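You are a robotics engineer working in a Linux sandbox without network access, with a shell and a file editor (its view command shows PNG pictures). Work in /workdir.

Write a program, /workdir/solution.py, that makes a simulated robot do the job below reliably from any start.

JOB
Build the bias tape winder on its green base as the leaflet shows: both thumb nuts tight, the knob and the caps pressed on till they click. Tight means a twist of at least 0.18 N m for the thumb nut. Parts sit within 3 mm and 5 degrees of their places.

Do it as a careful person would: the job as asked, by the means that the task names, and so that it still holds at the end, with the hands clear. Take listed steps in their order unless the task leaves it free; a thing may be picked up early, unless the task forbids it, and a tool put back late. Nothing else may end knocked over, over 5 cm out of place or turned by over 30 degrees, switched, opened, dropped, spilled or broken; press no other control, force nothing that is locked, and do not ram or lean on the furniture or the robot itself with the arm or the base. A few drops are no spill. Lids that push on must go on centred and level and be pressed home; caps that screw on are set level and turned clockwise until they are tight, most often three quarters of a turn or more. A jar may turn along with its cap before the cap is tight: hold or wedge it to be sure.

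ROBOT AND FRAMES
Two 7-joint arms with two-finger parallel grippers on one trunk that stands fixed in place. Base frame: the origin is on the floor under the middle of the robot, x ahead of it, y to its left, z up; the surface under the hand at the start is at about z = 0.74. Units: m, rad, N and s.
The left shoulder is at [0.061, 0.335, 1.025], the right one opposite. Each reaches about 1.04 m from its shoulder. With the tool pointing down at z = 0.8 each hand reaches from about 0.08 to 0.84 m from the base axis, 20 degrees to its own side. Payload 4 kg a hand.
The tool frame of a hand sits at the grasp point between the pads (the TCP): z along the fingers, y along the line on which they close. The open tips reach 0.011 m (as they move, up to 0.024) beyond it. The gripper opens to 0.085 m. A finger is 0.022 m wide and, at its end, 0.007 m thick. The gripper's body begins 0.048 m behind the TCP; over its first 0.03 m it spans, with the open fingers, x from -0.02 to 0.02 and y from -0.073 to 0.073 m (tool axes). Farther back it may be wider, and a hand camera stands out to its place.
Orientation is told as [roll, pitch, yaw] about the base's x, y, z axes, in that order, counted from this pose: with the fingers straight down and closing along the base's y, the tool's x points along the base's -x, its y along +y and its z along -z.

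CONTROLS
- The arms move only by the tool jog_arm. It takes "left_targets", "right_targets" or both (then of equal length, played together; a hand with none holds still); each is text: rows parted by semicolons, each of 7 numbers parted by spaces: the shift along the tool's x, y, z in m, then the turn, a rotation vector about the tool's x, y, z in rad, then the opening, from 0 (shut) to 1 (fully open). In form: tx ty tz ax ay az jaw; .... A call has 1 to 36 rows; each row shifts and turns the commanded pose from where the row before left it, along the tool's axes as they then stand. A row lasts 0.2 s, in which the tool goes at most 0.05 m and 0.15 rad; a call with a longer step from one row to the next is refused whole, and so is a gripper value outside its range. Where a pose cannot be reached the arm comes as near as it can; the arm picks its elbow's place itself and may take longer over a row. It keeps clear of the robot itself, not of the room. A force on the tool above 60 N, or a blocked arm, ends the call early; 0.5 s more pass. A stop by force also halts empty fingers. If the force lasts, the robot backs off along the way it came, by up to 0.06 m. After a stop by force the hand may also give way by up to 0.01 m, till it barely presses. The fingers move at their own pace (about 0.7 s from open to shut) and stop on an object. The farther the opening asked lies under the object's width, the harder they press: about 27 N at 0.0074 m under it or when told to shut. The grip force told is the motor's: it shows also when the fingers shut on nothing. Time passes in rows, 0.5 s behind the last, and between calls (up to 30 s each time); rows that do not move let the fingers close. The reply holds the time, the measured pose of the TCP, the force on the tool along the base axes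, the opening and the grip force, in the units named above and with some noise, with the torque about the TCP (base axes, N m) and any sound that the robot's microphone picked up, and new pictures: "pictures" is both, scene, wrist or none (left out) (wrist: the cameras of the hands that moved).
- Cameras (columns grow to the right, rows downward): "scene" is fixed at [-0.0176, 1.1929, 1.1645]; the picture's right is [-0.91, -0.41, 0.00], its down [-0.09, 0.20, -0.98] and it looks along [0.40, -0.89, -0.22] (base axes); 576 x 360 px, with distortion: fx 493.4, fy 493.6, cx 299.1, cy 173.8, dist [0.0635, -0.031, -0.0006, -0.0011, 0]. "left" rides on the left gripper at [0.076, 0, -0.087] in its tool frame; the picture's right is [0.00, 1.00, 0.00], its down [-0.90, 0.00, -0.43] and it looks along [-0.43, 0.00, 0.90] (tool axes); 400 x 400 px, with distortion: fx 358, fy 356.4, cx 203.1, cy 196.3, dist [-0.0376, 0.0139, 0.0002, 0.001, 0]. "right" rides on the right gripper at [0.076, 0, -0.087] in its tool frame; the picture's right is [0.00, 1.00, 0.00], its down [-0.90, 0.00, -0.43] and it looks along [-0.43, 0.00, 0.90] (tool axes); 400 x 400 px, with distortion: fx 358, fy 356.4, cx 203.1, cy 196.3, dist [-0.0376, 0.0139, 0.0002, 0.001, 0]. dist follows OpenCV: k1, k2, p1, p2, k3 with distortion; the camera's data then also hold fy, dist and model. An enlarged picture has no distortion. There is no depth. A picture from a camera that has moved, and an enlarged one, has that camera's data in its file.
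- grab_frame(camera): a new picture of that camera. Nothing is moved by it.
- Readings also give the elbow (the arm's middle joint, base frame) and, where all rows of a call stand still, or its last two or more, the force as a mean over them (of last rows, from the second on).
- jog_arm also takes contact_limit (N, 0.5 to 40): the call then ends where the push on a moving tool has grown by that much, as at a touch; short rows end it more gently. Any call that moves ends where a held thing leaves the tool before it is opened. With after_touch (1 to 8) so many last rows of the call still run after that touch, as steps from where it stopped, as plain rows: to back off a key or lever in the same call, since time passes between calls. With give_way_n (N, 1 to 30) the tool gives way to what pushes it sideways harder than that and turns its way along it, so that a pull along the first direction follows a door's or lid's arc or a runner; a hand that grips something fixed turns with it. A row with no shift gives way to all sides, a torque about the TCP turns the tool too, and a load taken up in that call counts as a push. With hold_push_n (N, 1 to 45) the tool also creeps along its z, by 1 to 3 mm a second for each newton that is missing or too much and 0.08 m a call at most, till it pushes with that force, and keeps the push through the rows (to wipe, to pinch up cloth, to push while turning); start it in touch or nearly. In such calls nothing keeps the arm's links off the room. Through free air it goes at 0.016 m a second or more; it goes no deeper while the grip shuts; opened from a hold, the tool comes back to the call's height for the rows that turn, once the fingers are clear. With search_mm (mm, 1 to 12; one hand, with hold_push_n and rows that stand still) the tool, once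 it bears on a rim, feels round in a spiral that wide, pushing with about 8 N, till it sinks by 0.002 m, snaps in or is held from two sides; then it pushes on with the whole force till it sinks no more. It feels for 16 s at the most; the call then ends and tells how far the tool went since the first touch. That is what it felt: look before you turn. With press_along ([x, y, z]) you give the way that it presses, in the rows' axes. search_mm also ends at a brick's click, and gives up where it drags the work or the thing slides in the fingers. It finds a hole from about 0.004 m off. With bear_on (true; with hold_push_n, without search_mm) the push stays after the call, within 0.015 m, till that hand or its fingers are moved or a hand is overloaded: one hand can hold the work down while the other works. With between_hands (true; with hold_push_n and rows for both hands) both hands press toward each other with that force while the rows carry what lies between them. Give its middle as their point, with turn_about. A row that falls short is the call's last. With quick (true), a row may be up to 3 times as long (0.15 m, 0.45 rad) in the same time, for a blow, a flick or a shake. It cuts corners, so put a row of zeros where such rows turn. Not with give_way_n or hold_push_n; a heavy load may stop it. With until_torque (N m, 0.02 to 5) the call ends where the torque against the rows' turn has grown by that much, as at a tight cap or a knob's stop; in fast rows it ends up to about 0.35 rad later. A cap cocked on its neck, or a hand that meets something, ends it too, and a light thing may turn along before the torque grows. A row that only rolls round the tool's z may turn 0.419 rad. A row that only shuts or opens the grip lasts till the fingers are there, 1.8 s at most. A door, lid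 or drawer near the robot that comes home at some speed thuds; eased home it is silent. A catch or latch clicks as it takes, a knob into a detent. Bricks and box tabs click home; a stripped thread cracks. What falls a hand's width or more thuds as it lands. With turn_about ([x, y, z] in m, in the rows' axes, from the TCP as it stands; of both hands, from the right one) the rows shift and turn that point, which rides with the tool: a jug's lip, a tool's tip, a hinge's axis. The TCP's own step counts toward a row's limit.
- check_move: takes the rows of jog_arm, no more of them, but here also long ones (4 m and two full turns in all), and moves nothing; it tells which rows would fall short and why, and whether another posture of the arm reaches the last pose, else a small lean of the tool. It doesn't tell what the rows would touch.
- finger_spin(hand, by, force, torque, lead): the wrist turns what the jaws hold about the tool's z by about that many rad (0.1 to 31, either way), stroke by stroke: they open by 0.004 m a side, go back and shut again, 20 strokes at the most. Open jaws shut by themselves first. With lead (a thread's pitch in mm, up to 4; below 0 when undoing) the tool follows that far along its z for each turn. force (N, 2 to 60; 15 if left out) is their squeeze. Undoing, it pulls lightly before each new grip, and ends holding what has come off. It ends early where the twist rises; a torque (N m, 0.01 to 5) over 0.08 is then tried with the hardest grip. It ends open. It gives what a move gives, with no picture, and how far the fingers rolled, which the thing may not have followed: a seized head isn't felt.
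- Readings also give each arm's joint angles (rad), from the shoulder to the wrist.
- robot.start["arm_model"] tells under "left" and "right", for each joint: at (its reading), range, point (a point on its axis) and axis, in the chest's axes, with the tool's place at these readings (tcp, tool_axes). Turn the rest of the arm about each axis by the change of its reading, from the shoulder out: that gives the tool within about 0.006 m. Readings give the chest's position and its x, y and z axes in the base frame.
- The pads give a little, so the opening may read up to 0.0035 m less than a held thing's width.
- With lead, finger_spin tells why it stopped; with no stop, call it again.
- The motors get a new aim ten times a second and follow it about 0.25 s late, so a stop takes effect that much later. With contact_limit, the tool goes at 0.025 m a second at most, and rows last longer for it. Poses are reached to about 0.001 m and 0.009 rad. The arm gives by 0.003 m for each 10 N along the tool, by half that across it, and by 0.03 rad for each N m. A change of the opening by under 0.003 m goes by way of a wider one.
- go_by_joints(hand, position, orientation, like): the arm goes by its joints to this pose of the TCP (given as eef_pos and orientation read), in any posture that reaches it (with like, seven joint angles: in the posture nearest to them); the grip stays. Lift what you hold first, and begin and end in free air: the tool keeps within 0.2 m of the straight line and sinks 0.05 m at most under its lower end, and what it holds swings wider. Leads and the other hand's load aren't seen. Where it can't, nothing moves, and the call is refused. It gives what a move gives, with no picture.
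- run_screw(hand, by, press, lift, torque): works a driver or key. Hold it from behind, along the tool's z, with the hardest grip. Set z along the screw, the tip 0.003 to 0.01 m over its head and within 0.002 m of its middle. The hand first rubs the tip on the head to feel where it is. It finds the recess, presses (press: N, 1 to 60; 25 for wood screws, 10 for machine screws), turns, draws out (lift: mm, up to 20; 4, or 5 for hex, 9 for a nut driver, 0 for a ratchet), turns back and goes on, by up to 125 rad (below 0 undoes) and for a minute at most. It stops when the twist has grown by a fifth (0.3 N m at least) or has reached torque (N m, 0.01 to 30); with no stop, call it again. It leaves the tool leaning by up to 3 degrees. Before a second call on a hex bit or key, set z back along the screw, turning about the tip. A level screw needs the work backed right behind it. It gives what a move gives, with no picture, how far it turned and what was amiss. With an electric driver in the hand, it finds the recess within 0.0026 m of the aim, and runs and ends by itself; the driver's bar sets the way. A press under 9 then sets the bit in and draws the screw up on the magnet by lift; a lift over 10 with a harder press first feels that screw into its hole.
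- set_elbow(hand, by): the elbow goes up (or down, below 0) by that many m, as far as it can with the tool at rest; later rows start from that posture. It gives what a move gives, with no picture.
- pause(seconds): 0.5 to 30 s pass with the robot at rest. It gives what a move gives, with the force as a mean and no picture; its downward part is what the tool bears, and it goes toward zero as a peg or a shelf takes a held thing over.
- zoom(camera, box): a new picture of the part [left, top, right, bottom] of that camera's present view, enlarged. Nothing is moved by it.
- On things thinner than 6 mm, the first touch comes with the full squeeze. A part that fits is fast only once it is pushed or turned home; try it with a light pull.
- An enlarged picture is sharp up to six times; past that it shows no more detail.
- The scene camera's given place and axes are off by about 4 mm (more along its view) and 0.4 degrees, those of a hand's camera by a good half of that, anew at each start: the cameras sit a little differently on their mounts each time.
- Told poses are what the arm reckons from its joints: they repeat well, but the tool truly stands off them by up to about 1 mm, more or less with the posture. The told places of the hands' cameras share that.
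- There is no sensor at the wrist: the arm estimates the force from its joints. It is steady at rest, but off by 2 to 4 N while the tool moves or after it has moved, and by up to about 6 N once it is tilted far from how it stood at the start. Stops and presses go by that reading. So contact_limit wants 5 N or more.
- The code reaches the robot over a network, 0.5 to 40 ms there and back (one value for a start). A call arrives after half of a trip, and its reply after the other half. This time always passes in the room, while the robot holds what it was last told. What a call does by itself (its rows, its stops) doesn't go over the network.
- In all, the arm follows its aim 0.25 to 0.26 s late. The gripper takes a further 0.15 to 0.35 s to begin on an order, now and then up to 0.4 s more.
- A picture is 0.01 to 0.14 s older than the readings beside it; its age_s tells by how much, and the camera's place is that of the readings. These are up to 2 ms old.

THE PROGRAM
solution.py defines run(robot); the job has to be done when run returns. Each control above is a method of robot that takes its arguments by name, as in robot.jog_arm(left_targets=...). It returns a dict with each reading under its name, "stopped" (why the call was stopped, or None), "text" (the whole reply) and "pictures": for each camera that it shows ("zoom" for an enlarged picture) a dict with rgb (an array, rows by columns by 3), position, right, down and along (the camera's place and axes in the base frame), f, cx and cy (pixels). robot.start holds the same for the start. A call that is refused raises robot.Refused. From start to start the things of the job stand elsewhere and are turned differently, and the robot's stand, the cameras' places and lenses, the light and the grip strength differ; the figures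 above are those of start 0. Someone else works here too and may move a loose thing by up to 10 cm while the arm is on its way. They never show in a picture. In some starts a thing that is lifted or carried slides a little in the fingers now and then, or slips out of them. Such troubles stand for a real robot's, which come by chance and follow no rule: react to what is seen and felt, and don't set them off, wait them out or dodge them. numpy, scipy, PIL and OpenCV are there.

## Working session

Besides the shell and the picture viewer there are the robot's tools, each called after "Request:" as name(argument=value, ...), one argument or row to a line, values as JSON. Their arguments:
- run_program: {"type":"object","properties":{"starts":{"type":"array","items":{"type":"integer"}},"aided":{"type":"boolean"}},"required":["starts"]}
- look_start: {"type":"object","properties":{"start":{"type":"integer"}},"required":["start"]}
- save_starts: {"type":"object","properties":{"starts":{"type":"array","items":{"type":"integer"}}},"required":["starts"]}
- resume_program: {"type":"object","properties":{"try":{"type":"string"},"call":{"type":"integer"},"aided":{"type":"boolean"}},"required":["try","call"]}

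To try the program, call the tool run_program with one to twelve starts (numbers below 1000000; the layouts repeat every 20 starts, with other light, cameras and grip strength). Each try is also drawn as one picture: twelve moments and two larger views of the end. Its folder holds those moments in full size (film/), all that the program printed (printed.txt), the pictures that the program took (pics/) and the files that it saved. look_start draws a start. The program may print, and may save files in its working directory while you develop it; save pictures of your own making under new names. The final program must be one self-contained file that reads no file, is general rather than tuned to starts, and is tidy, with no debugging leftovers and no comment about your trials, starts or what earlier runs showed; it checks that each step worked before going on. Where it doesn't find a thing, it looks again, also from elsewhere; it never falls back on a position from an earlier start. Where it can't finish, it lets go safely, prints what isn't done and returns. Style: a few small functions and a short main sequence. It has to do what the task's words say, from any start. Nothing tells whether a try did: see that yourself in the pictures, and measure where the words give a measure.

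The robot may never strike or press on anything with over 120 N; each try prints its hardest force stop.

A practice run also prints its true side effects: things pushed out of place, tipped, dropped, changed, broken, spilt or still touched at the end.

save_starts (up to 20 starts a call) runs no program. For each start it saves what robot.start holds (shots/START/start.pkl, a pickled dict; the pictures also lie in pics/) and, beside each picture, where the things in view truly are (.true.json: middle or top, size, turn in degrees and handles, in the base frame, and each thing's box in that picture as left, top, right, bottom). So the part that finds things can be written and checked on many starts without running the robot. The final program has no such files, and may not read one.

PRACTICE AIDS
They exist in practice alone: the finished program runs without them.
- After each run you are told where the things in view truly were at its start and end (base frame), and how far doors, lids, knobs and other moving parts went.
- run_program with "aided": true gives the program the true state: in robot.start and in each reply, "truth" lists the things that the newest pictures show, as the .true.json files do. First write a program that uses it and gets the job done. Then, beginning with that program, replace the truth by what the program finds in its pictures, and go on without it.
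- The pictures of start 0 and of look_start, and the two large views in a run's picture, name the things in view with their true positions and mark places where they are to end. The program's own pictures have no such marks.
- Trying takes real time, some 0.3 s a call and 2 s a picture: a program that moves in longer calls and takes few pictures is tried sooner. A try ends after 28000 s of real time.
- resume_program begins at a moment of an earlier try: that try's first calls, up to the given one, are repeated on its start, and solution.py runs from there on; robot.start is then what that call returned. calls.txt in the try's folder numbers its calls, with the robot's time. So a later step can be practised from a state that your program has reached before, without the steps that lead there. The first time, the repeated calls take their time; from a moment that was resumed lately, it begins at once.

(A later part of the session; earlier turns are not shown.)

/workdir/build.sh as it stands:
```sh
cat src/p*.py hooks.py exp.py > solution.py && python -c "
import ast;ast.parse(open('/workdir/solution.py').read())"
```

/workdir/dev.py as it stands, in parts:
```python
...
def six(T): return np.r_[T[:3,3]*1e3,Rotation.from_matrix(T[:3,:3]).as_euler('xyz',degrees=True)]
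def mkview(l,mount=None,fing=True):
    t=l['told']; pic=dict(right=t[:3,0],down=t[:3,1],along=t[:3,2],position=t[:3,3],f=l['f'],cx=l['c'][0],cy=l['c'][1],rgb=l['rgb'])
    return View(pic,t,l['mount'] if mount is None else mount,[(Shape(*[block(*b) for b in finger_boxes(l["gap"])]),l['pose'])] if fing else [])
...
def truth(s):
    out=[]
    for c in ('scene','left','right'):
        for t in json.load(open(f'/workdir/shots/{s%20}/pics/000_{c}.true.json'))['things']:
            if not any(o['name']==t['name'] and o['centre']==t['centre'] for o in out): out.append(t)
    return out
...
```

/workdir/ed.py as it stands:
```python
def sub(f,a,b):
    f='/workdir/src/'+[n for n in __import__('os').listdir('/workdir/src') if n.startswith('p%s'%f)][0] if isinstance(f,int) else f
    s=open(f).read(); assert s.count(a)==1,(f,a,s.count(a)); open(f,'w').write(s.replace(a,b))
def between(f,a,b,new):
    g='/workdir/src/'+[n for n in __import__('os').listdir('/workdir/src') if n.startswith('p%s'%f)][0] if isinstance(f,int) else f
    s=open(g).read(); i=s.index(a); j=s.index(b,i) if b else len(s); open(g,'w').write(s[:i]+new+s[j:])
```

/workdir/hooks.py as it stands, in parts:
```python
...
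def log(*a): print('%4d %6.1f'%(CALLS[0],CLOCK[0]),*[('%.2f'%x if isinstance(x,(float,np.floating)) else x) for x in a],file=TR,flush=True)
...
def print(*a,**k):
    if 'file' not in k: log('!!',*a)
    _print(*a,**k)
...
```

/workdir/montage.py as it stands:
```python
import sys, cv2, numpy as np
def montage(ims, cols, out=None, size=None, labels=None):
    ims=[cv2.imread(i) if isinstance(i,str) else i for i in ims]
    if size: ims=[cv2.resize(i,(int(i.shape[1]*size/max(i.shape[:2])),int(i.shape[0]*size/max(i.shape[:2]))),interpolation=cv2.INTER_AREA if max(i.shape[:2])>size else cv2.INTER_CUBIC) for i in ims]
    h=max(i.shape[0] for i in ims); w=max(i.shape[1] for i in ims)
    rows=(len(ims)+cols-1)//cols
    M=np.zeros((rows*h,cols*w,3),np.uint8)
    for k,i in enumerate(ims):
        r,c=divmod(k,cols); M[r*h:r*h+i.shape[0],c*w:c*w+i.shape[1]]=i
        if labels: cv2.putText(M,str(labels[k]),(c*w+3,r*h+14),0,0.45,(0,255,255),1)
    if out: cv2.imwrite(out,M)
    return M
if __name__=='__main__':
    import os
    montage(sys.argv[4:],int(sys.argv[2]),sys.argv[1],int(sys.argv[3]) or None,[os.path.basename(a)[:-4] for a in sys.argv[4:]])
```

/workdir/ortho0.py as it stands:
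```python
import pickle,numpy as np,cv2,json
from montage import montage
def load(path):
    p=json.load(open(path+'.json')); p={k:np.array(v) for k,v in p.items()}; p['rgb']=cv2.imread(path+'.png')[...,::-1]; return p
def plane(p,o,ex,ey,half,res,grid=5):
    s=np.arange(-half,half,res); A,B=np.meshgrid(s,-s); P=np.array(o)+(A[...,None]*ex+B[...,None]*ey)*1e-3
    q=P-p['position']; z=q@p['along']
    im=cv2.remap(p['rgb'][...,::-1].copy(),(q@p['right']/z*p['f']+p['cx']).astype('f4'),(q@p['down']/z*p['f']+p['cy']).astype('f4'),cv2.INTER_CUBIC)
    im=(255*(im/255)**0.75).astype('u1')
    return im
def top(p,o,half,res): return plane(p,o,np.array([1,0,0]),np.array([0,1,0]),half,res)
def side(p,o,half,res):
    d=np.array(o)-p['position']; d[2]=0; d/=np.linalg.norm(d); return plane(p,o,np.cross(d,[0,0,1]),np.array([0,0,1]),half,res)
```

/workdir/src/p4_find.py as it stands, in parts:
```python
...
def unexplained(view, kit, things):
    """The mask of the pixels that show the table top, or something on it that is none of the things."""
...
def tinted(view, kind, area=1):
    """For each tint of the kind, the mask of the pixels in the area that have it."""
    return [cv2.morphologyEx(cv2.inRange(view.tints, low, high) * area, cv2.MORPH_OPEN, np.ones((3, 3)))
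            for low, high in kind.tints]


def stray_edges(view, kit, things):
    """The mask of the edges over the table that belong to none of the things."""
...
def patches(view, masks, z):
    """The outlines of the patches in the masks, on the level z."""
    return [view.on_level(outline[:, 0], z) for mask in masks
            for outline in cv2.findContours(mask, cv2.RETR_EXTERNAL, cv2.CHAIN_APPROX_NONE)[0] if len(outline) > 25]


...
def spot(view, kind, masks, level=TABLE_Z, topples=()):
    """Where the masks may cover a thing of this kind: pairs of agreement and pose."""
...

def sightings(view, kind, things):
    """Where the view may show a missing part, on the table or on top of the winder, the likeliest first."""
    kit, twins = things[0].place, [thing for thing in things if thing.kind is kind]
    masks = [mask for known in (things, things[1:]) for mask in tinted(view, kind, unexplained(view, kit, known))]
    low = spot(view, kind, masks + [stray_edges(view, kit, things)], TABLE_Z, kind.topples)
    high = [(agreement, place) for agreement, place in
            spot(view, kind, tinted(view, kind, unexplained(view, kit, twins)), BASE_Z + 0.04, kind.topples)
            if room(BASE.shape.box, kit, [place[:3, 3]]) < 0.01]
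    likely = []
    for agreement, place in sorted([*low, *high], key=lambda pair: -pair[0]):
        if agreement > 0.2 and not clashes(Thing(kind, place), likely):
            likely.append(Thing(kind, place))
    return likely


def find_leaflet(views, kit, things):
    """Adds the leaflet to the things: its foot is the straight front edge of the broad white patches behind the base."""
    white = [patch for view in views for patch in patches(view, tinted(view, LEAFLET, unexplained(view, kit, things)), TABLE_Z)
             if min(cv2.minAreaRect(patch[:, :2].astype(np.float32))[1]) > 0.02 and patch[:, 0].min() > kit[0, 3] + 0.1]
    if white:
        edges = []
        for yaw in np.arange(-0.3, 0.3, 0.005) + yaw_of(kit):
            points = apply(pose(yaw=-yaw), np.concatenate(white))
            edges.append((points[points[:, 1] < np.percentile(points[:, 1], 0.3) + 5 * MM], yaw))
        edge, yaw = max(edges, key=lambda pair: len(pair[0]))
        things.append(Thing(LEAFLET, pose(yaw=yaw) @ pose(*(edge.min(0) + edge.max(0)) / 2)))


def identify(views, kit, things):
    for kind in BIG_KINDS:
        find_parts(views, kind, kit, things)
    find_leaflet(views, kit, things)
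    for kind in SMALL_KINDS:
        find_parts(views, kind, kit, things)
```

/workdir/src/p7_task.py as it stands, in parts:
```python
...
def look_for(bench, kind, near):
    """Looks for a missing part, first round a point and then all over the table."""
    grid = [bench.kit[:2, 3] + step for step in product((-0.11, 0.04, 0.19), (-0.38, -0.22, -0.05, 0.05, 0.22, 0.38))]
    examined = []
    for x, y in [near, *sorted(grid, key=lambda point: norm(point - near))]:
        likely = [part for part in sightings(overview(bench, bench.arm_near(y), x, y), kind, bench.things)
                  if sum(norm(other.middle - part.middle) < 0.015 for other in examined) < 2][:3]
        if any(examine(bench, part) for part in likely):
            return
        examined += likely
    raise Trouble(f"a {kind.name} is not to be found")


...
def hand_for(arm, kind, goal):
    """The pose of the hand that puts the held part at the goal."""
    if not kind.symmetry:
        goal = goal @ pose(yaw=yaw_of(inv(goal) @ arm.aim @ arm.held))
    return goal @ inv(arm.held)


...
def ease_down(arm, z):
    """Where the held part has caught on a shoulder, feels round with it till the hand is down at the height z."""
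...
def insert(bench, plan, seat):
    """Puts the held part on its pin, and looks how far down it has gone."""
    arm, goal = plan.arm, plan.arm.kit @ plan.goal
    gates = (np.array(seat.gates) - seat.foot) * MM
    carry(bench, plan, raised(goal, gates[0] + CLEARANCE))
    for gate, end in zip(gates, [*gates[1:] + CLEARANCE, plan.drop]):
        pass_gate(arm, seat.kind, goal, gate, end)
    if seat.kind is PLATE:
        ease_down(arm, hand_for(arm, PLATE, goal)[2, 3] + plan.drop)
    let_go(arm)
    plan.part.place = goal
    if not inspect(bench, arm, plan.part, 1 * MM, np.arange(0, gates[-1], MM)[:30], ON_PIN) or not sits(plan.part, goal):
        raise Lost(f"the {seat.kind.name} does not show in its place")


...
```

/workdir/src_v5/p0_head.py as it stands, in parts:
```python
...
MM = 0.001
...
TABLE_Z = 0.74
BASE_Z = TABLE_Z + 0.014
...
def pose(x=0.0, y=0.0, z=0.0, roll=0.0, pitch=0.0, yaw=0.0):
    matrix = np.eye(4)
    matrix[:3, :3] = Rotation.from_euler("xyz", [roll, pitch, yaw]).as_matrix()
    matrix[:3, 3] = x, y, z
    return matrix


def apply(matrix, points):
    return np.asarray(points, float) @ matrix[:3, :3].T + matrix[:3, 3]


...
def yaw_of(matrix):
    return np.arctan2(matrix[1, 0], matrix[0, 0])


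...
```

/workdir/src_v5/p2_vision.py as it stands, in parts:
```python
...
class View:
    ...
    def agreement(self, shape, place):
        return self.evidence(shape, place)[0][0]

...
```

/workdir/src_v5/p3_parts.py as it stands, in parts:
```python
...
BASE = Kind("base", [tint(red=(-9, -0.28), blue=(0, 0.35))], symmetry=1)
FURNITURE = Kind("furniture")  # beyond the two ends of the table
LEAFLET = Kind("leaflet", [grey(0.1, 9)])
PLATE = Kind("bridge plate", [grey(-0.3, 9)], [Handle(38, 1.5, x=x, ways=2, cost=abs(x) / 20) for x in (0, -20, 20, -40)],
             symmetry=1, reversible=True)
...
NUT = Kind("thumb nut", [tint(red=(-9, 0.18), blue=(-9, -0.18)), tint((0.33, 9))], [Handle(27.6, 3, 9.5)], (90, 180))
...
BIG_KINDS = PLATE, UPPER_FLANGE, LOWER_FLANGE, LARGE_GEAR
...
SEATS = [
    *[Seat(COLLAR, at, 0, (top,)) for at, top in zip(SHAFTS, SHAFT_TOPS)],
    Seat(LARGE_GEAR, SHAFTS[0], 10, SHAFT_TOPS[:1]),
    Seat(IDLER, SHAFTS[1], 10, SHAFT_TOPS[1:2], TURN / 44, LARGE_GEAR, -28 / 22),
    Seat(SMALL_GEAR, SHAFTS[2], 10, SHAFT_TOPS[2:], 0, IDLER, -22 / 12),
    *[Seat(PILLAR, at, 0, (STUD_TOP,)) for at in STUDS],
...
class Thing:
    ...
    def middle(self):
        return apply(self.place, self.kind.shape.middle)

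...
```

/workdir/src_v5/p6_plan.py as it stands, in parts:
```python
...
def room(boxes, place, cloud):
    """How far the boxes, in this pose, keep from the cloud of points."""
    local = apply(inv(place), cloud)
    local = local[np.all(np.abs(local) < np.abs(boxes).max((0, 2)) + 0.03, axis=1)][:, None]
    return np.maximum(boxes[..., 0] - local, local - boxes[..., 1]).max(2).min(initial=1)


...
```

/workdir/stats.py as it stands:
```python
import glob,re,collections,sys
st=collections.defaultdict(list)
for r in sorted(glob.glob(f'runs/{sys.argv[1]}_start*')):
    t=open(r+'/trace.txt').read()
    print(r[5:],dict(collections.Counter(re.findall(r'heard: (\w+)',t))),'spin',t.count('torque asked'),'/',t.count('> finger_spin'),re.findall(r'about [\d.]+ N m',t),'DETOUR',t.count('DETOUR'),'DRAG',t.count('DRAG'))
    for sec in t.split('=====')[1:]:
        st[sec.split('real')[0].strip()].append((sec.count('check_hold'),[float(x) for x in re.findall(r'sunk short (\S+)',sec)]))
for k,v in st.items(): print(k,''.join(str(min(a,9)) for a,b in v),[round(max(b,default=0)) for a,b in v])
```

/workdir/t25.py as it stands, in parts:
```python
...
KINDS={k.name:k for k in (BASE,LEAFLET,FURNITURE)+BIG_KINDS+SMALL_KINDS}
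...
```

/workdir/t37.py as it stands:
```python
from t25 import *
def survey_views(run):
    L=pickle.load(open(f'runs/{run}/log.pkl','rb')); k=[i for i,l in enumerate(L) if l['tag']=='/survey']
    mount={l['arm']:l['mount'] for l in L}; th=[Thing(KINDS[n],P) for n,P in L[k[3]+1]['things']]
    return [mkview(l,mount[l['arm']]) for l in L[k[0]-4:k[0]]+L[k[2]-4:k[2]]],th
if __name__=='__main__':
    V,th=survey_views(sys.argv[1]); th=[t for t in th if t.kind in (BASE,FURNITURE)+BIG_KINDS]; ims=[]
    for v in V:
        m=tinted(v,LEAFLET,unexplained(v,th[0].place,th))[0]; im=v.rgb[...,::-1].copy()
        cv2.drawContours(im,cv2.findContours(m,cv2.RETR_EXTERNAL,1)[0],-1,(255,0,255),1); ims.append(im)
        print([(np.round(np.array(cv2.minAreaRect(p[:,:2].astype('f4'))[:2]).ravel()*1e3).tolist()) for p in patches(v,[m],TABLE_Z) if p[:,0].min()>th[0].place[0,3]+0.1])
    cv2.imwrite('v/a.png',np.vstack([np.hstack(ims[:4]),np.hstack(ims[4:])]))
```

View /workdir/v/a.png

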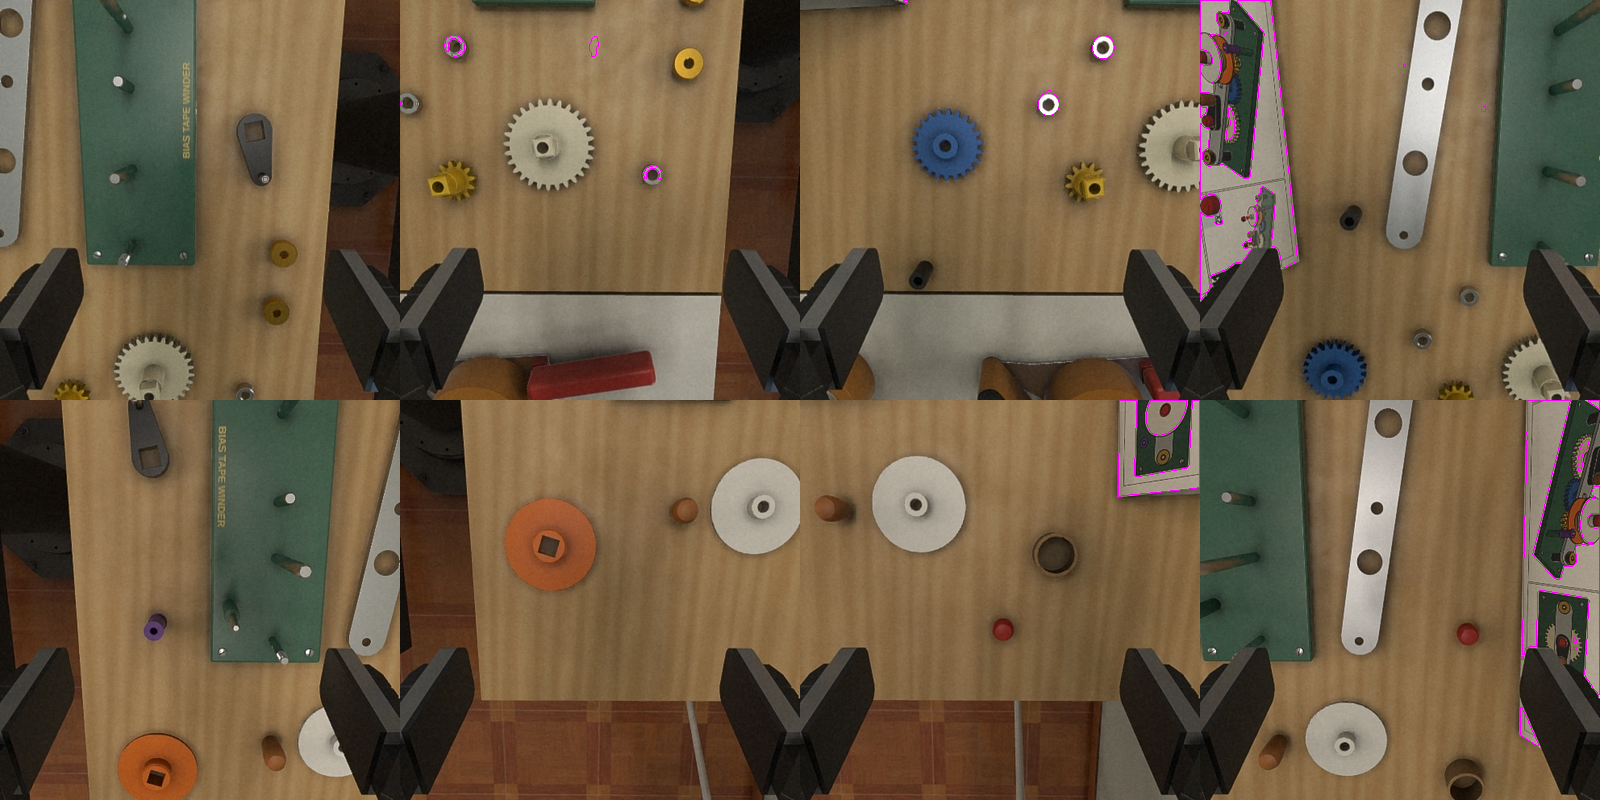

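```bash
cd /workdir && python - <<'E'
from ed import *
between(4,'def find_leaflet','def identify','''def front_edge(points, yaw):
    """How well points of an outline make a straight edge with few of them in front, and the pose of its middle."""
    points = apply(pose(yaw=-yaw), points)
    points = points[points[:, 1].argsort()]
    ends = np.searchsorted(points[:, 1], points[:, 1] + 5 * MM)
    scores = ends - 1.5 * np.arange(len(points))
    edge = points[scores.argmax():ends[scores.argmax()]]
    return scores.max(), pose(yaw=yaw) @ pose(*(edge.min(0) + edge.max(0)) / 2)


def find_leaflet(views, kit, things):
    """Adds the leaflet to the things: its foot is the front edge of the large white patches behind the base."""
    white = [patch for view in views for patch in patches(view, tinted(view, LEAFLET, unexplained(view, kit, things)), TABLE_Z)
             if cv2.contourArea(patch[:, :2].astype(np.float32)) > LEAST and patch[:, 0].min() > kit[0, 3] + 0.1]
    if white:
        edges = [front_edge(np.concatenate(white), yaw_of(kit) + yaw) for yaw in np.arange(-0.3, 0.3, 0.005)]
        things.append(Thing(LEAFLET, max(edges, key=lambda pair: pair[0])[1]))


''')
between(4,'def sightings','    likely = []','''def sightings(view, kind, things):
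    """Where the view may show a missing part, on the table or on top of other things, the likeliest first."""
    kit, alike = things[0].place, [thing for thing in things if thing.kind in (kind, LEAFLET)]
    masks = [tinted(view, kind, unexplained(view, kit, known)) for known in (things, things[1:], alike)]
    low = spot(view, kind, sum(masks, [stray_edges(view, kit, things)]), TABLE_Z, kind.topples)
    high = [(agreement, place) for agreement, place in spot(view, kind, masks[-1], BASE_Z + 0.04, kind.topples)
            if room(BASE.shape.box, kit, [place[:3, 3]]) < 0.01]
''')
E
cat > t38.py <<'E'
from t37 import *
import dev
for r in sorted(glob.glob('runs/02[78]_start*')+glob.glob('runs/033_start*'),key=lambda r:int(r.split('start')[1])%20):
    V,th=survey_views(r[5:]); old=[t for t in th if t.kind is LEAFLET]; th=[t for t in th if t.kind in (BASE,FURNITURE)+BIG_KINDS]; kit=th[0].place; out=[]
    for dev.LEAST in (0,0.0007):
        t2=list(th); find_leaflet(V,kit,t2); out.append(six(inv(kit)@t2[-1].place)[[0,1,5]].round())
    print(r[14:],six(inv(kit)@old[0].place)[[0,1,5]].round(),*out)
E
python t38.py
cat > t42.py <<'E'
from t25 import *
run,name=sys.argv[1:3]; L=pickle.load(open(f'runs/{run}/log.pkl','rb'))
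for i,l in enumerate(L):
    if l['tag'].endswith(name+'/overview'):
        th=[Thing(KINDS[n],P) for n,P in l['things']]; v=mkview(l); t0=time.time()
        print(i,[(six(t.place).round(),round(float(v.agreement(t.kind.shape,t.place)),2)) for t in sightings(v,KINDS[name],th)][:3],'%.0fs'%(time.time()-t0),flush=True)
E
python t42.py 033_start126 "idler gear"
```

```text
100 [ 29. 262.  -1.] [ 29. 262.  -1.] [ 29. 262.  -1.]
120 [ 26. 263.  -1.] [ 26. 262.  -1.] [ 26. 262.  -1.]
140 [ 61. 262.  -1.] [ -2. 263.  -1.] [ 61. 262.  -1.]
121 [128. 262.  -1.] [128. 262.  -1.] [128. 262.  -1.]
101 [129. 263.  -1.] [129. 263.  -1.] [129. 263.  -1.]
122 [  9. 119.  -2.] [-54. 119.  -1.] [-68. 185.  -1.]
102 [-91. 191.  -2.] [-58. 195.   1.] [-58. 195.   1.]
142 [-66. 189.  -2.] [-66. 189.  -2.] [-66. 189.  -2.]
103 [-85. 249.  -3.] [-85. 249.  -3.] [-85. 249.  -3.]
123 [-55. 249.  -3.] [-55. 249.  -3.] [-55. 249.  -3.]
104 [ 11. 255.   0.] [ 10. 255.   0.] [ 10. 255.   0.]
124 [  7. 256.   0.] [ 11. 256.   0.] [  7. 256.   0.]
105 [ 86. 251.  -4.] [ 87. 251.  -4.] [ 86. 251.  -4.]
125 [ 86. 251.  -4.] [ 86. 251.  -4.] [ 86. 251.  -4.]
106 [-14. 272.   0.] [-14. 272.   0.] [-14. 272.   0.]
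126 [-14. 273.   0.] [-14. 273.   0.] [-14. 273.   0.]
107 [ 57. 262.  -2.] [ 35. 263.  -2.] [ 53. 262.  -2.]
108 [ -4. 265.   0.] [ -4. 264.   0.] [ -4. 264.   0.]
128 [  1. 265.   0.] [  1. 265.   0.] [  1. 265.   0.]
109 [ -1. 267.   2.] [ -1. 267.   2.] [ -1. 267.   2.]
129 [ -4. 266.   2.] [ -4. 266.   2.] [ -4. 266.   2.]
110 [ 26. 267.   2.] [ 25. 267.   2.] [ 25. 267.   2.]
111 [  9. 256.   0.] [  9. 257.   0.] [  6. 257.   0.]
131 [ 10. 257.  -0.] [ 10. 256.  -0.] [ 10. 256.  -0.]
112 [-84. 261.  -1.] [-84. 261.  -1.] [-84. 261.  -1.]
113 [ 25. 255.   1.] [ 25. 255.   1.] [ 25. 255.   1.]
133 [ 26. 256.   1.] [ 26. 256.   1.] [ 26. 256.   1.]
114 [ 75. 246.  -2.] [ 75. 246.  -2.] [ 75. 246.  -2.]
115 [-92. 263.   2.] [-92. 263.   2.] [-92. 263.   2.]
116 [-27. 224.  -0.] [-27. 224.  -0.] [-27. 224.  -0.]
136 [-31. 225.   0.] [-31. 225.   0.] [-31. 224.  -0.]
117 [ 42. 264.   3.] [ 42. 263.   2.] [ 42. 263.   2.]
137 [-252.  109.   12.] [ 46. 264.   3.] [ 42. 264.   3.]
118 [116. 259.  -4.] [116. 259.  -3.] [116. 259.  -3.]
119 [ -4. 270.   1.] [ -4. 270.   1.] [ -4. 270.   1.]
139 [ -4. 271.   1.] [ -4. 271.   1.] [ -4. 271.   1.]
39 [(array([635., -74., 740.,  -0.,  -0.,   1.]), 0.52)] 1s
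40 [(array([634., -75., 740.,   0.,  -0.,   1.]), 0.52)] 1s
41 [(array([635., -75., 740.,  -0.,  -0.,   1.]), 0.49)] 1s
42 [] 0s
43 [] 0s
44 [(array([631., -75., 740.,   0.,   0.,   1.]), 0.53)] 1s
45 [(array([632., -75., 740.,  -0.,  -0.,   1.]), 0.41)] 1s
46 [] 0s
47 [(array([635., -71., 740.,   0.,  -0.,   1.]), 0.49)] 1s
48 [] 0s
49 [] 0s
50 [] 0s
51 [(array([631., -71., 740.,  -0.,  -0.,   1.]), 0.51)] 1s
52 [] 0s
53 [] 0s
54 [] 0s
55 [] 0s
56 [] 0s
57 [] 0s
```

```bash
cd /workdir && python - <<'E'
from ed import *
sub(4,'> LEAST and','> 0.027 ** 2 and')
E
cat > t38.py <<'E'
from t37 import *
for r in sorted(glob.glob('runs/02[78]_start*')+glob.glob('runs/033_start*'),key=lambda r:int(r.split('start')[1])%20):
    V,th=survey_views(r[5:]); th=[t for t in th if t.kind in (BASE,FURNITURE)+BIG_KINDS]; kit=th[0].place
    W=np.concatenate([p for v in V for p in patches(v,tinted(v,LEAFLET,unexplained(v,kit,th)),TABLE_Z) if cv2.contourArea(p[:,:2].astype('f4'))>0.0007 and p[:,0].min()>kit[0,3]+0.1])
    find_leaflet(V,kit,th); P=apply(inv(th[-1].place),W); c=six(inv(kit)@th[-1].place)
    print(r[14:],c[[0,1,5]].round(),*[(np.array([P[P[:,1]<d,0].min(),P[P[:,1]<d,0].max()])*1e3+c[0]).round() for d in (0.0025,0.01,0.03)])
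E
python t38.py
```

```text
100 [ 29. 262.  -1.] [-183.  240.] [-183.  245.] [-183.  259.]
120 [ 26. 262.  -1.] [-189.  240.] [-189.  246.] [-189.  257.]
140 [ 61. 262.  -1.] [-117.  240.] [-180.  246.] [-180.  259.]
121 [128. 262.  -1.] [-88. 343.] [-88. 343.] [-92. 343.]
101 [129. 263.  -1.] [-85. 343.] [-87. 343.] [-91. 343.]
122 [-68. 185.  -1.] [-281.  144.] [-290.  148.] [-309.  157.]
102 [-58. 195.   1.] [-271.  155.] [-273.  159.] [-273.  170.]
142 [-66. 189.  -2.] [-281.  149.] [-289.  153.] [-309.  162.]
103 [-85. 249.  -3.] [-260.   89.] [-260.   89.] [-260.   89.]
123 [-55. 249.  -3.] [-268.  159.] [-274.  164.] [-292.  172.]
104 [ 10. 255.   0.] [-199.  219.] [-209.  226.] [-214.  237.]
124 [  7. 256.   0.] [-200.  213.] [-200.  213.] [-200.  213.]
105 [ 86. 251.  -4.] [-128.  300.] [-130.  307.] [-138.  325.]
125 [ 86. 251.  -4.] [-126.  299.] [-131.  306.] [-138.  323.]
106 [-14. 272.   0.] [-221.  193.] [-221.  193.] [-221.  193.]
126 [-14. 273.   0.] [-221.  192.] [-221.  192.] [-221.  192.]
107 [ 53. 262.  -2.] [-133.  240.] [-160.  240.] [-161.  240.]
108 [ -4. 264.   0.] [-218.  211.] [-223.  211.] [-224.  211.]
128 [  1. 265.   0.] [-211.  213.] [-211.  216.] [-211.  218.]
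109 [ -1. 267.   2.] [-214.  212.] [-219.  212.] [-224.  212.]
129 [ -4. 266.   2.] [-214.  206.] [-219.  206.] [-224.  206.]
110 [ 25. 267.   2.] [-186.  236.] [-189.  236.] [-189.  236.]
111 [  6. 257.   0.] [-202.  214.] [-202.  214.] [-202.  214.]
131 [ 10. 256.  -0.] [-200.  219.] [-200.  224.] [-200.  228.]
112 [-84. 261.  -1.] [-297.  130.] [-305.  132.] [-323.  139.]
113 [ 25. 255.   1.] [-191.  240.] [-194.  245.] [-198.  259.]
133 [ 26. 256.   1.] [-189.  240.] [-194.  245.] [-198.  256.]
114 [ 75. 246.  -2.] [-141.  290.] [-143.  297.] [-151.  314.]
115 [-92. 263.   2.] [-303.  118.] [-313.  122.] [-332.  128.]
116 [-27. 224.  -0.] [-237.  183.] [-249.  187.] [-265.  197.]
136 [-31. 224.  -0.] [-245.  184.] [-251.  186.] [-266.  197.]
117 [ 42. 263.   2.] [-168.  252.] [-171.  252.] [-171.  252.]
137 [ 42. 264.   3.] [-168.  252.] [-173.  252.] [-175.  252.]
118 [116. 259.  -3.] [-98. 330.] [-100.  338.] [-105.  344.]
119 [ -4. 270.   1.] [-211.  204.] [-211.  204.] [-211.  204.]
139 [ -4. 271.   1.] [-211.  203.] [-211.  203.] [-215.  203.]
```

```bash
cd /workdir && python - <<'E'
from ed import *
between(4,'def front_edge','def find_leaflet','''def front_edge(points, yaw):
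    """How well points of an outline make a straight edge with few of them in front, and the pose of its middle."""
    x, y, z = apply(pose(yaw=-yaw), points).T
    depths = np.sort(y)
    scores = np.searchsorted(depths, depths + 5 * MM) - 1.5 * np.arange(len(depths))
    depth = depths[scores.argmax()] + 2.5 * MM
    along = x[np.abs(y - depth) < 12 * MM]
    return scores.max(), pose(yaw=yaw) @ pose((along.min() + along.max()) / 2, depth, z[0])


''')
E
cat > leaf.py <<'E'
import sys,glob,cv2,numpy as np
T=[]
for r in sorted(glob.glob(f'runs/{sys.argv[1]}_start*')):
    f=sorted(glob.glob(r+'/film/*')); a,b=[cv2.imread(x,0) for x in (f[0],f[-1])]
    im=np.dstack([b,b,a]); im=np.clip(im*(120/im.mean()),0,255).astype('u1'); h,w=a.shape
    im=cv2.resize(im,(440,440*h//w),interpolation=cv2.INTER_AREA); cv2.putText(im,r.split('start')[1],(4,18),0,.6,(255,255,255),2); T.append(im)
while len(T)%3: T.append(T[0]*0)
cv2.imwrite('v/a.png',np.vstack([np.hstack(T[i:i+3]) for i in range(0,len(T),3)]))
E
python leaf.py 033; python stats.py 033; for r in 136 128 140; do echo == $r; grep -B4 -A3 -E '!! (the [ift]|a part)' runs/033_start$r/trace.txt | cut -c1-170; done
```

```text
033_start123 {'snap': 3} spin 2 / 2 [] DETOUR 0 DRAG 0
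033_start124 {'snap': 3} spin 2 / 2 [] DETOUR 0 DRAG 0
033_start126 {} spin 0 / 0 [] DETOUR 0 DRAG 0
033_start128 {'snap': 3} spin 2 / 2 [] DETOUR 0 DRAG 0
033_start129 {'snap': 3} spin 2 / 2 [] DETOUR 0 DRAG 0
033_start131 {'snap': 3} spin 2 / 2 [] DETOUR 0 DRAG 0
033_start133 {'snap': 3} spin 2 / 2 [] DETOUR 0 DRAG 0
033_start136 {'snap': 3} spin 2 / 2 [] DETOUR 0 DRAG 0
033_start137 {} spin 0 / 0 [] DETOUR 0 DRAG 0
033_start139 {'snap': 3} spin 2 / 2 [] DETOUR 0 DRAG 0
033_start140 {'snap': 3} spin 2 / 3 [] DETOUR 2 DRAG 0
033_start142 {'snap': 3} spin 2 / 2 [] DETOUR 0 DRAG 0
0 thrust collar 11111111111 [-1, 0, 0, 2, 0, 0, 1, 0, 0, 0, 0]
1 thrust collar 11111111111 [1, 2, 1, 1, 0, 1, 0, 1, 0, 0, 2]
2 thrust collar 11111111111 [0, -1, -1, 0, -2, -1, -1, -2, -2, 0, -1]
3 large gear 11111111111 [2, 2, 1, 1, 1, 1, 1, 0, 1, 1, 2]
4 idler gear 11011111111 [1, 1, 0, 0, 1, 0, 0, 0, 1, 1, 0]
5 small gear 1111111111 [0, 1, 0, 0, 0, 0, 0, 0, 2, 0]
6 bridge pillar 1111111112 [0, 0, 2, 0, 0, 2, 1, 41, 2, 53]
7 bridge pillar 1111111111 [2, 2, 2, 1, 1, 1, 1, 1, 3, 2]
8 bridge plate 2232222222 [10, 0, 22, 1, 1, 10, 0, 1, 9, 10]
9 thumb nut 1111111111 [8, 9, 8, 8, 5, 7, 8, 8, 8, 8]
10 thumb nut 1111111111 [8, 7, 9, 8, 7, 8, 8, 8, 8, 7]
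11 guide roller 1111111111 [0, 0, 0, 0, 2, 0, 1, 0, 0, 0]
12 crank arm 1111111111 [-1, 1, 1, 1, -1, 1, 0, 11, 9, 0]
13 lower reel flange 1111111111 [0, 0, 1, 1, 0, 0, 0, 1, 0, 0]
14 knob 1111111111 [0, 0, 0, 0, 0, 0, 0, 0, 1, 0]
15 reel core 1111111111 [1, 1, 2, 1, 1, 0, 1, 0, 1, 0]
16 upper reel flange 1111111111 [1, 1, 1, 2, 1, 1, 1, 2, 1, 1]
17 cap 1111111111 [0, 0, 0, 0, 0, 0, 0, 1, 1, 0]
18 cap 1111111111 [1, 1, 0, 1, 1, 0, 0, 1, 0, 0]
== 136
 102  218.4   state
 106  226.2   fit 25 inspect l agr 0.69 d [ 0.1  0.1 -0.  -0.  -0.  -0. ]
 106  226.2   plan left 1.85 leans [0.4 0.4] drop 0 at [828.7 423.6 740.   -0.   -0.   -7. ] to [ 8.1  0.  10.   0.   0.   8.3]
 110  234.7   fit 26 inspect l agr 0.03 d [ 0.   0.1  0.  -0.1 -0.   0.2]
 110  234.7 !! the idler gear is not where it was; looking for it
 124  258.4   locate 27 idler gear from [829. 424. 751.] at [876. 406. 741.] tilt 32 agr [0.06 0.05 0.08]
 139  298.0   locate 31 idler gear from [912. 406. 751.] at [911. 406. 752.] tilt 0 agr [0.57 0.74 0.74]
 139  298.0   state
== 128
  66  143.7   fit 16 inspect l agr 0.77 d [ 0.3 -0.1  0.1 -0.1 -0.   0.5]
  70  153.7   fit 17 check_hold l agr 0.61 d [-0.   0.1  0.4  0.  -0.   0.3]
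  72  161.3   sunk short 0.72 F [-0.7, -0.4, 1.9] gap 19.90 35.30
  75  164.2   fit 18 inspect l agr 0.62 d [-0.   0.1  0.8  0.   0.  -0.2]
  75  164.2 !! the thrust collar does not show in its place; looking for it
  89  185.6   locate 19 thrust collar from [568.   6. 765.] at [567.   7. 759.] tilt 0 agr [0.79 0.77 0.72]
  89  185.6 mounted thrust collar [ 8.  -0.4 -0.1 -0.   0.  89.1]
  89  185.6 ===== 2 thrust collar real 265
  89  185.6   state
  89  185.6   plan left 1.20 leans [0.2 0.2] drop 28 at [728.9  89.5 740.    0.    0.   -0.6] to [60.1  0.   0.   0.   0.  75. ]
  93  198.0   fit 22 inspect l agr 0.77 d [ 0.2 -0.1  0.  -0.1 -0.   0.5]
  95  202.9 !! the fingers missed the thrust collar; looking for it
 109  225.8   locate 23 thrust collar from [728.  89. 745.] at [692.  84. 776.] tilt 79 agr [0.28 0.2  0.02]
 124  261.5   locate 27 thrust collar from [711.   1. 745.] at [711.   2. 745.] tilt 0 agr [0.74 0.78 0.78]
 124  261.5   state
== 140
  79  168.0   fit 19 inspect l agr 0.79 d [-0.5  0.1 -0.1 -0.  -0.   0. ]
  83  178.8   fit 20 check_hold l agr 0.69 d [-0.   0.   0.2  0.   0.   0.1]
  86  189.3   sunk short -0.02 F [-0.8, 1.2, 0.5] gap 20.10 22.20
  89  192.2   fit 21 inspect l agr 0.63 d [ 0.  -0.   0.1 -0.   0.   0.4]
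  89  192.2 !! the thrust collar does not show in its place; looking for it
 105  218.3   locate 22 thrust collar from [467. -96. 764.] at [467. -95. 761.] tilt 0 agr [0.74 0.75 0.76]
 105  218.3 mounted thrust collar [59.8 -0.   1.7 -0.  -0.  90.8]
 105  218.3 ===== 3 large gear real 297
--
 409  977.4   state
 409  977.4   plan right 1.01 leans [0. 0.] drop 0 at [ 491.2 -411.2  740.     0.    -0.     2.1] to [-67.8   0.   57.    0.    0.  150. ]
 413  987.7   fit 76 inspect r agr 0.75 d [ 0.5  0.1  0.  -0.  -0.   0.2]
 416  995.8   > jog_arm {} z 839.5 F [-0.7, 0.4, 1.4] T [0.01, -0.19, -0.11] gap 11.90 0.00 stopped in row 15 (right hand): the held thing left the tool; the commanded po
 416  995.8 !! a part has slipped out of the right hand; looking for it
 430 1018.1   locate 77 cap from [ 534. -173.  748.] at [ 507. -193.  747.] tilt 12 agr [0.31 0.38 0.46]
 445 1052.4   locate 81 cap from [ 407. -223.  748.] at [ 407. -223.  750.] tilt 180 agr [0.83 0.85 0.86]
 445 1052.4   state
```

View /workdir/v/a.png

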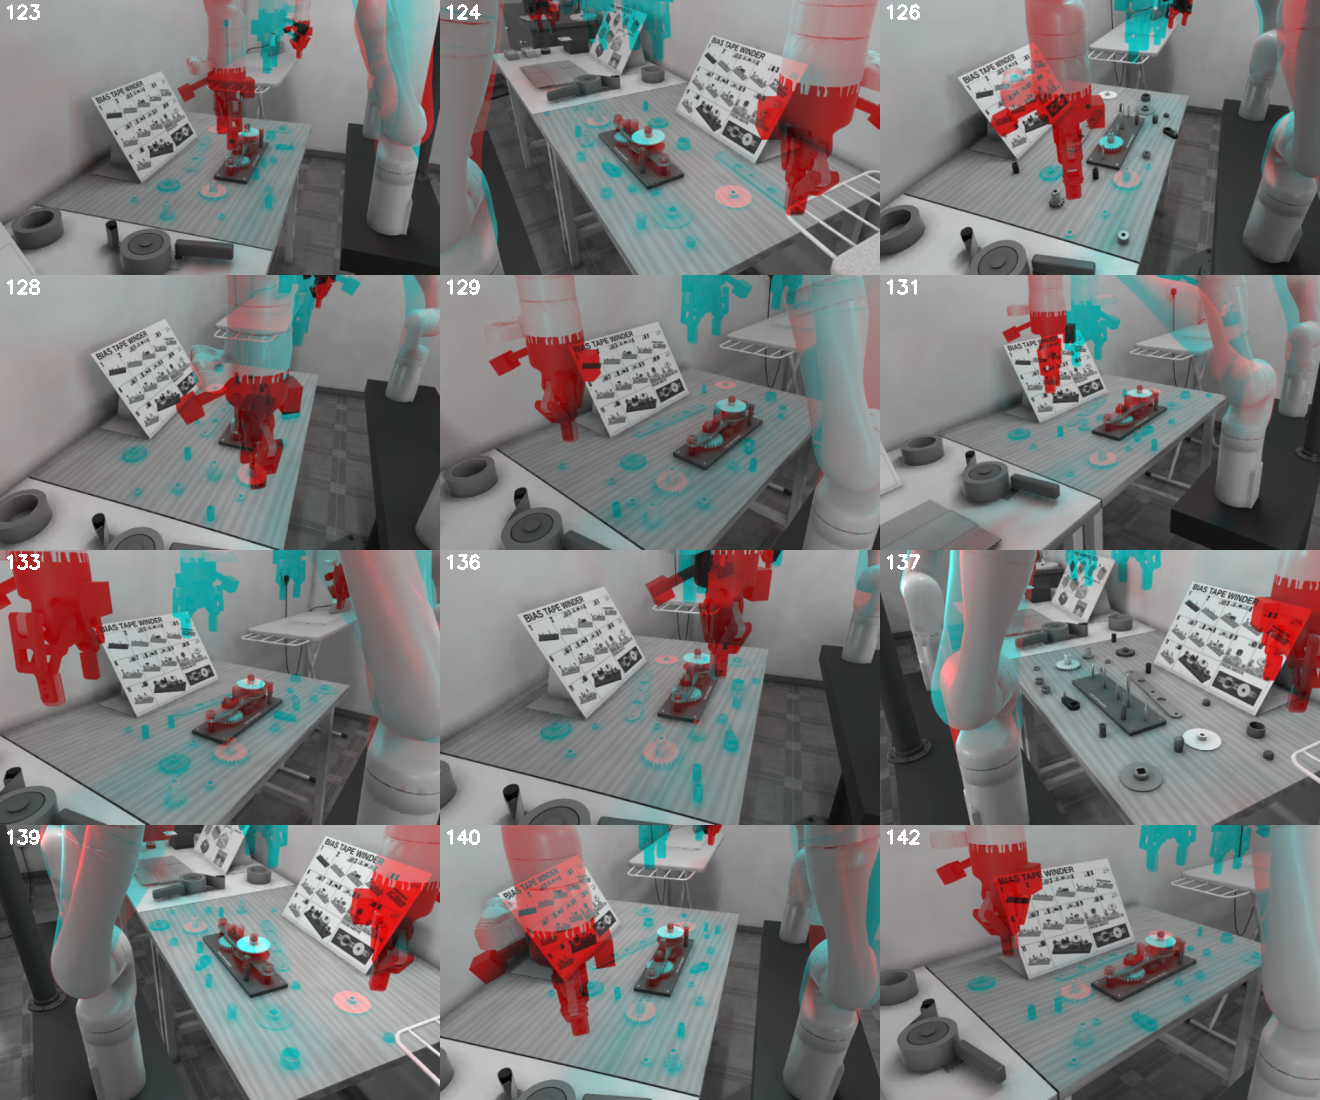

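```bash
cd /workdir && for r in 139 140; do awk '/===== 12/,/===== 13/' runs/033_start$r/trace.txt | cut -c1-190; done; awk '/===== 6/,/===== 7/' runs/033_start139/trace.txt | cut -c1-190;  awk '/===== 8/,/===== 9/' runs/033_start128/trace.txt | cut -c1-190; grep -h search_mm runs/033*/trace.txt | sed 's/.*\]} //' | cut -c1-220; awk '/===== 17/,/===== 18/' runs/033_start140/trace.txt | cut -c1-190 | tail -n +9
```

```text
 297  729.4 ===== 12 crank arm real 979
 297  729.4   state
 301  735.4   fit 55 inspect l agr 0.72 d [ 0.   0.3  0.  -0.   0.   0.1]
 301  735.4   plan left 1.34 leans [0. 0.] drop 0 at [ 365.8    8.4  740.    -0.     0.  -138.4] to [-67.8   0.   43.    0.    0.   -0.1]
 305  744.3   fit 56 inspect l agr 0.86 d [-0.4 -0.1  0.   0.  -0.  -0.3]
 309  752.8   fit 57 check_hold l agr 0.81 d [ 0.   0.4 -0.3 -0.  -0.   0.1]
 311  757.9   > jog_arm {'contact_limit': 9} z 832.8 F [-1.9, 1.3, -0.8] T [-0.39, -0.22, 0.09] gap 34.00 32.10 stopped in row 14 (left hand): CONTACT
 312  759.4   > jog_arm {'contact_limit': 9} z 833.1 F [-1.1, 0.7, 0.8] T [-0.15, 0.01, -0.09] gap 34.00 32.60 stopped in row 5 (left hand): CONTACT
 312  759.4   sunk short 10.83 F [-1.1, 0.7, 0.8] gap 34.00 32.60
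 315  762.5   fit 58 inspect l agr 0.74 d [ 0.  -0.3  0.6  0.1 -0.  -0.4]
 315  762.5 mounted crank arm [-68.4   0.1  43.6  -0.1   0.   -0.4]
 315  762.5 ===== 13 lower reel flange real 1024
 314  797.2 ===== 12 crank arm real 1047
 314  797.2   state
 318  804.0   fit 58 inspect r agr 0.71 d [ 0.1  0.2  0.   0.   0.  -0.1]
 318  804.0   plan left 1.37 leans [0. 0.] drop 0 at [341.3 -45.7 740.    0.    0.   52.1] to [-67.8   0.   43.    0.    0.    0. ]
 324  818.4   fit 59 inspect l agr 0.73 d [ 0.3  0.1 -0.  -0.   0.  -0.3]
 328  830.3   fit 60 check_hold l agr 0.71 d [-0.2 -0.2 -0.4 -0.  -0.3  1.2]
 330  835.5   > jog_arm {'contact_limit': 9} z 832.8 F [-0.8, 2.0, 1.0] T [-0.37, -0.04, 0.2] gap 34.00 20.30 stopped in row 14 (left hand): CONTACT
 331  836.9   > jog_arm {'contact_limit': 9} z 832.3 F [-0.5, 2.3, -0.5] T [-0.42, -0.06, 0.12] gap 34.00 19.60 stopped in row 4 (left hand): CONTACT
 331  836.9   sunk short 9.36 F [-0.5, 2.3, -0.5] gap 34.00 19.60
 334  839.7   fit 61 inspect l agr 0.70 d [ 0.3  0.3  0.1 -0.1 -0.   0.1]
 334  839.7 mounted crank arm [-68.2   0.1  43.1   0.1   0.    0.1]
 334  839.7 ===== 13 lower reel flange real 1099
 145  318.5 ===== 6 bridge pillar real 416
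 145  318.5   state
 145  318.5   plan left 0.11 leans [0. 0.] drop 0 at [529.4 267.4 740.   -0.   -0.   -2.9] to [-142.6    0.     0.     0.     0.    60. ]
 149  327.1   fit 34 inspect l agr 0.81 d [ 0.6  0.2 -0.   0.  -0.   1. ]
 153  335.1   fit 35 check_hold l agr 0.77 d [-0.2  0.5  0.2  0.   0.5 -0.4]
 155  339.0   > jog_arm {'contact_limit': 9} z 836.3 F [-1.2, 0.2, 0.7] T [-0.2, -0.04, -0.06] gap 18.00 30.70 stopped in row 7 (left hand): CONTACT
 156  341.6   > jog_arm {'contact_limit': 9} z 823.5 F [-1.4, 1.2, 0.9] T [-0.23, -0.05, -0.16] gap 18.00 31.40 stopped in row 11 (left hand): CONTACT
 157  342.9   > jog_arm {'contact_limit': 9} z 823.5 F [-2.6, 0.5, 0.3] T [-0.2, -0.07, -0.06] gap 18.00 31.20 stopped in row 3 (left hand): CONTACT
 157  342.9   sunk short 40.58 F [-2.6, 0.5, 0.3] gap 18.00 31.20
 160  345.7   fit 36 inspect l agr 0.73 d [-0.  -0.3  0.4  0.1 -0.   0.1]
 160  345.7 mounted bridge pillar [-142.5    0.1    1.4   -0.     0.1   60.1]
 160  345.7 ===== 7 bridge pillar real 446
 216  465.7 ===== 8 bridge plate real 577
 216  465.7   state
 216  465.7   plan left 1.18 leans [0.2 0.2] drop 0 at [668.    1.8 740.   -0.    0.  -93.9] to [ 0.  0. 33.  0.  0.  0.]
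 220  471.4   fit 51 inspect l agr 0.90 d [-0.5 -0.3 -0.1  0.  -0.  -0.1]
 224  479.9   fit 52 check_hold l agr 0.79 d [-0.1 -0.1  0.3  0.   0.2 -0. ]
 226  486.2   sunk short -0.44 F [0.7, 0.2, -1.9] gap 37.90 38.90
 227  486.2   fit 53 check_hold l agr 0.80 d [ 0.  -0.  -0.1 -0.  -0.   0. ]
 229  490.6   > jog_arm {'contact_limit': 9} z 835.4 F [-0.1, 1.0, -3.1] T [-0.37, -0.2, -0.03] gap 37.90 39.40 stopped in row 7 (left hand): CONTACT
 230  492.0   > jog_arm {'contact_limit': 9} z 835.5 F [1.1, 0.4, -1.3] T [-0.29, -0.01, 0.04] gap 37.90 39.70 stopped in row 4 (left hand): CONTACT
 230  492.0   sunk short 22.07 F [1.1, 0.4, -1.3] gap 37.90 39.70
 232  493.7   fit 54 check_hold l agr 0.79 d [-0.  -0.  -0.  -0.   0.1 -0. ]
 234  499.3   sunk short 0.31 F [-0.3, -0.4, -0.3] gap 37.90 39.40
 237  502.2   fit 55 inspect l agr 0.81 d [ 0.8 -0.1 -1.3  0.  -0.1 -0.2]
 237  502.2 mounted bridge plate [-0.5 -0.  34.5  0.   0.1 -0.2]
 237  502.2 ===== 9 thumb nut real 631
z 816.7 F [-1.3, -1.5, -2.1] T [0.33, 0.04, -0.12] gap 38.00 31.10 the left tool went since the first touch: [0.0006, -0.0008, -0.006] | stopped in row 2 (left hand): it sank and bears again, or is held from two sides; t
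z 813.0 F [-9.5, 1.3, 9.4] T [0.08, -0.04, 0.21] gap 38.00 31.30 the left tool went since the first touch: [0.0002, 0.0002, 0.0]
z 810.7 F [0.7, -0.9, -2.1] T [0.13, 0.1, 0.04] gap 38.00 19.70 the right tool went since the first touch: [-0.0011, -0.0001, -0.008] | stopped in row 2 (right hand): it sank and bears again, or is held from two sides; t
z 812.1 F [-1.2, 0.6, -4.4] T [-0.13, -0.22, -0.05] gap 38.10 23.20 the right tool went since the first touch: [-0.0003, 0.0003, -0.0079] | stopped in row 2 (right hand): it sank and bears again, or is held from two side
z 811.5 F [0.3, 0.4, -0.2] T [-0.09, -0.27, 0.07] gap 38.10 27.10 the left tool went since the first touch: [-0.001, -0.0001, -0.0097] | stopped in row 2 (left hand): it sank and bears again, or is held from two sides; t
 445 1052.4   state
 445 1052.4   DETOUR right 4.80 leans [0.64 0.93] drop 3 at [ 407.1 -223.   758.5  180.     0.    -1.2] to [142.  115.   -3.1  90.    0.   90. ]
 449 1092.7   fit 84 inspect r agr 0.50 d [ 0.2  0.  -0.1 -0.3 -0.  -0.4]
 454 1110.0   sunk short 0.02 F [-1.1, 0.1, 2.8] gap 21.80 21.40
 468 1132.5   locate 85 cap from [ 582. -186.  754.] at [ 581. -189.  753.] tilt 90 agr [0.53 0.62 0.59]
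 468 1132.5   state
 468 1132.5   DETOUR right 4.08 leans [0.67 0.9 ] drop 4 at [ 580.4 -181.   753.2   90.    -0.     0.8] to [150. 115. -14.   0.   0.  90.]
 472 1153.0   fit 88 inspect r agr 0.84 d [ 0.3  0.2 -0.2  0.1 -0.   0.2]
 477 1169.2   sunk short -0.33 F [-1.1, 1.2, 0.6] gap 22.10 21.80
 491 1190.2   locate 89 cap from [ 582. -186.  752.] at [ 582. -189.  749.] tilt 0 agr [0.91 0.91 0.89]
 491 1190.2   state
 491 1190.2   plan right 1.00 leans [0. 0.] drop 0 at [ 582.2 -189.4  741.3   -0.     0.    -0.8] to [-67.8   0.   57.    0.    0.  120. ]
 495 1204.4   fit 92 inspect r agr 0.74 d [ 0.3  0.1  0.  -0.  -0.   0.2]
 499 1213.4   fit 93 check_hold r agr 0.64 d [ 0.6 -0.2 -1.4 -0.  -0.9  0.1]
 501 1217.8   sunk short 0.94 F [-1.4, 0.1, 2.4] gap 22.10 20.80
 504 1220.7   fit 94 inspect r agr 0.65 d [ 0.   0.  -0.5  0.  -0.   0.4]
 504 1220.7 mounted cap [-68.4   0.5  59.5  -0.   -0.  120.2]
 509 1227.2   > jog_arm {'hold_push_n': 20} z 850.3 F [-6.2, -4.5, 21.0] T [-0.27, -0.05, -0.07] gap 0.00 14.10 heard: snap
 510 1228.7 ===== 18 cap real 1623
```

```bash
cd /workdir && python - <<'E'
from ed import *
sub(7,'''    if seat.kind is PLATE:
        ease_down(arm, hand_for(arm, PLATE, goal)[2, 3] + plan.drop)
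''','''    if seat.kind is not NUT:
        ease_down(arm, hand_for(arm, seat.kind, goal)[2, 3] + plan.drop)
''')
sub(7,'f"a {kind.name} is not to be found"','f"the {kind.name} is not to be found"')
E
cat > t43.py <<'E'
# offline check of the survey on logged runs
from t37 import *
for r in sorted(sum([glob.glob(f'runs/{a}') for a in sys.argv[1:]],[])):
    s=int(r.split('start')[1]); V,th=survey_views(r[5:]); th=th[:2]; identify(V,th[0].place,th); T=truth(s); bad=[]
    for t in th:
        if t.kind in (BASE,FURNITURE,LEAFLET): continue
        c=[norm(t.middle[:2]-x['centre'][:2]) for x in T if t.kind.name in x['name']]
        if len(c)==sum(q.kind is t.kind for q in SEATS) and min(c)>0.005: bad.append((t.kind.name,round(min(c)*1e3)))
    print(s,len(th)-3,bad,[six(inv(th[0].place)@t.place)[[0,1,5]].round() for t in th if t.kind is LEAFLET],flush=True)
E
python t43.py 033_start137 028_start122 027_start102 033_start140; sh build.sh
```

```text
102 19 [] [array([-56., 195.,   1.])]
122 19 [] [array([-71., 185.,  -1.])]
137 19 [] [array([ 39., 264.,   3.])]
140 19 [] [array([ 34., 263.,  -1.])]
```

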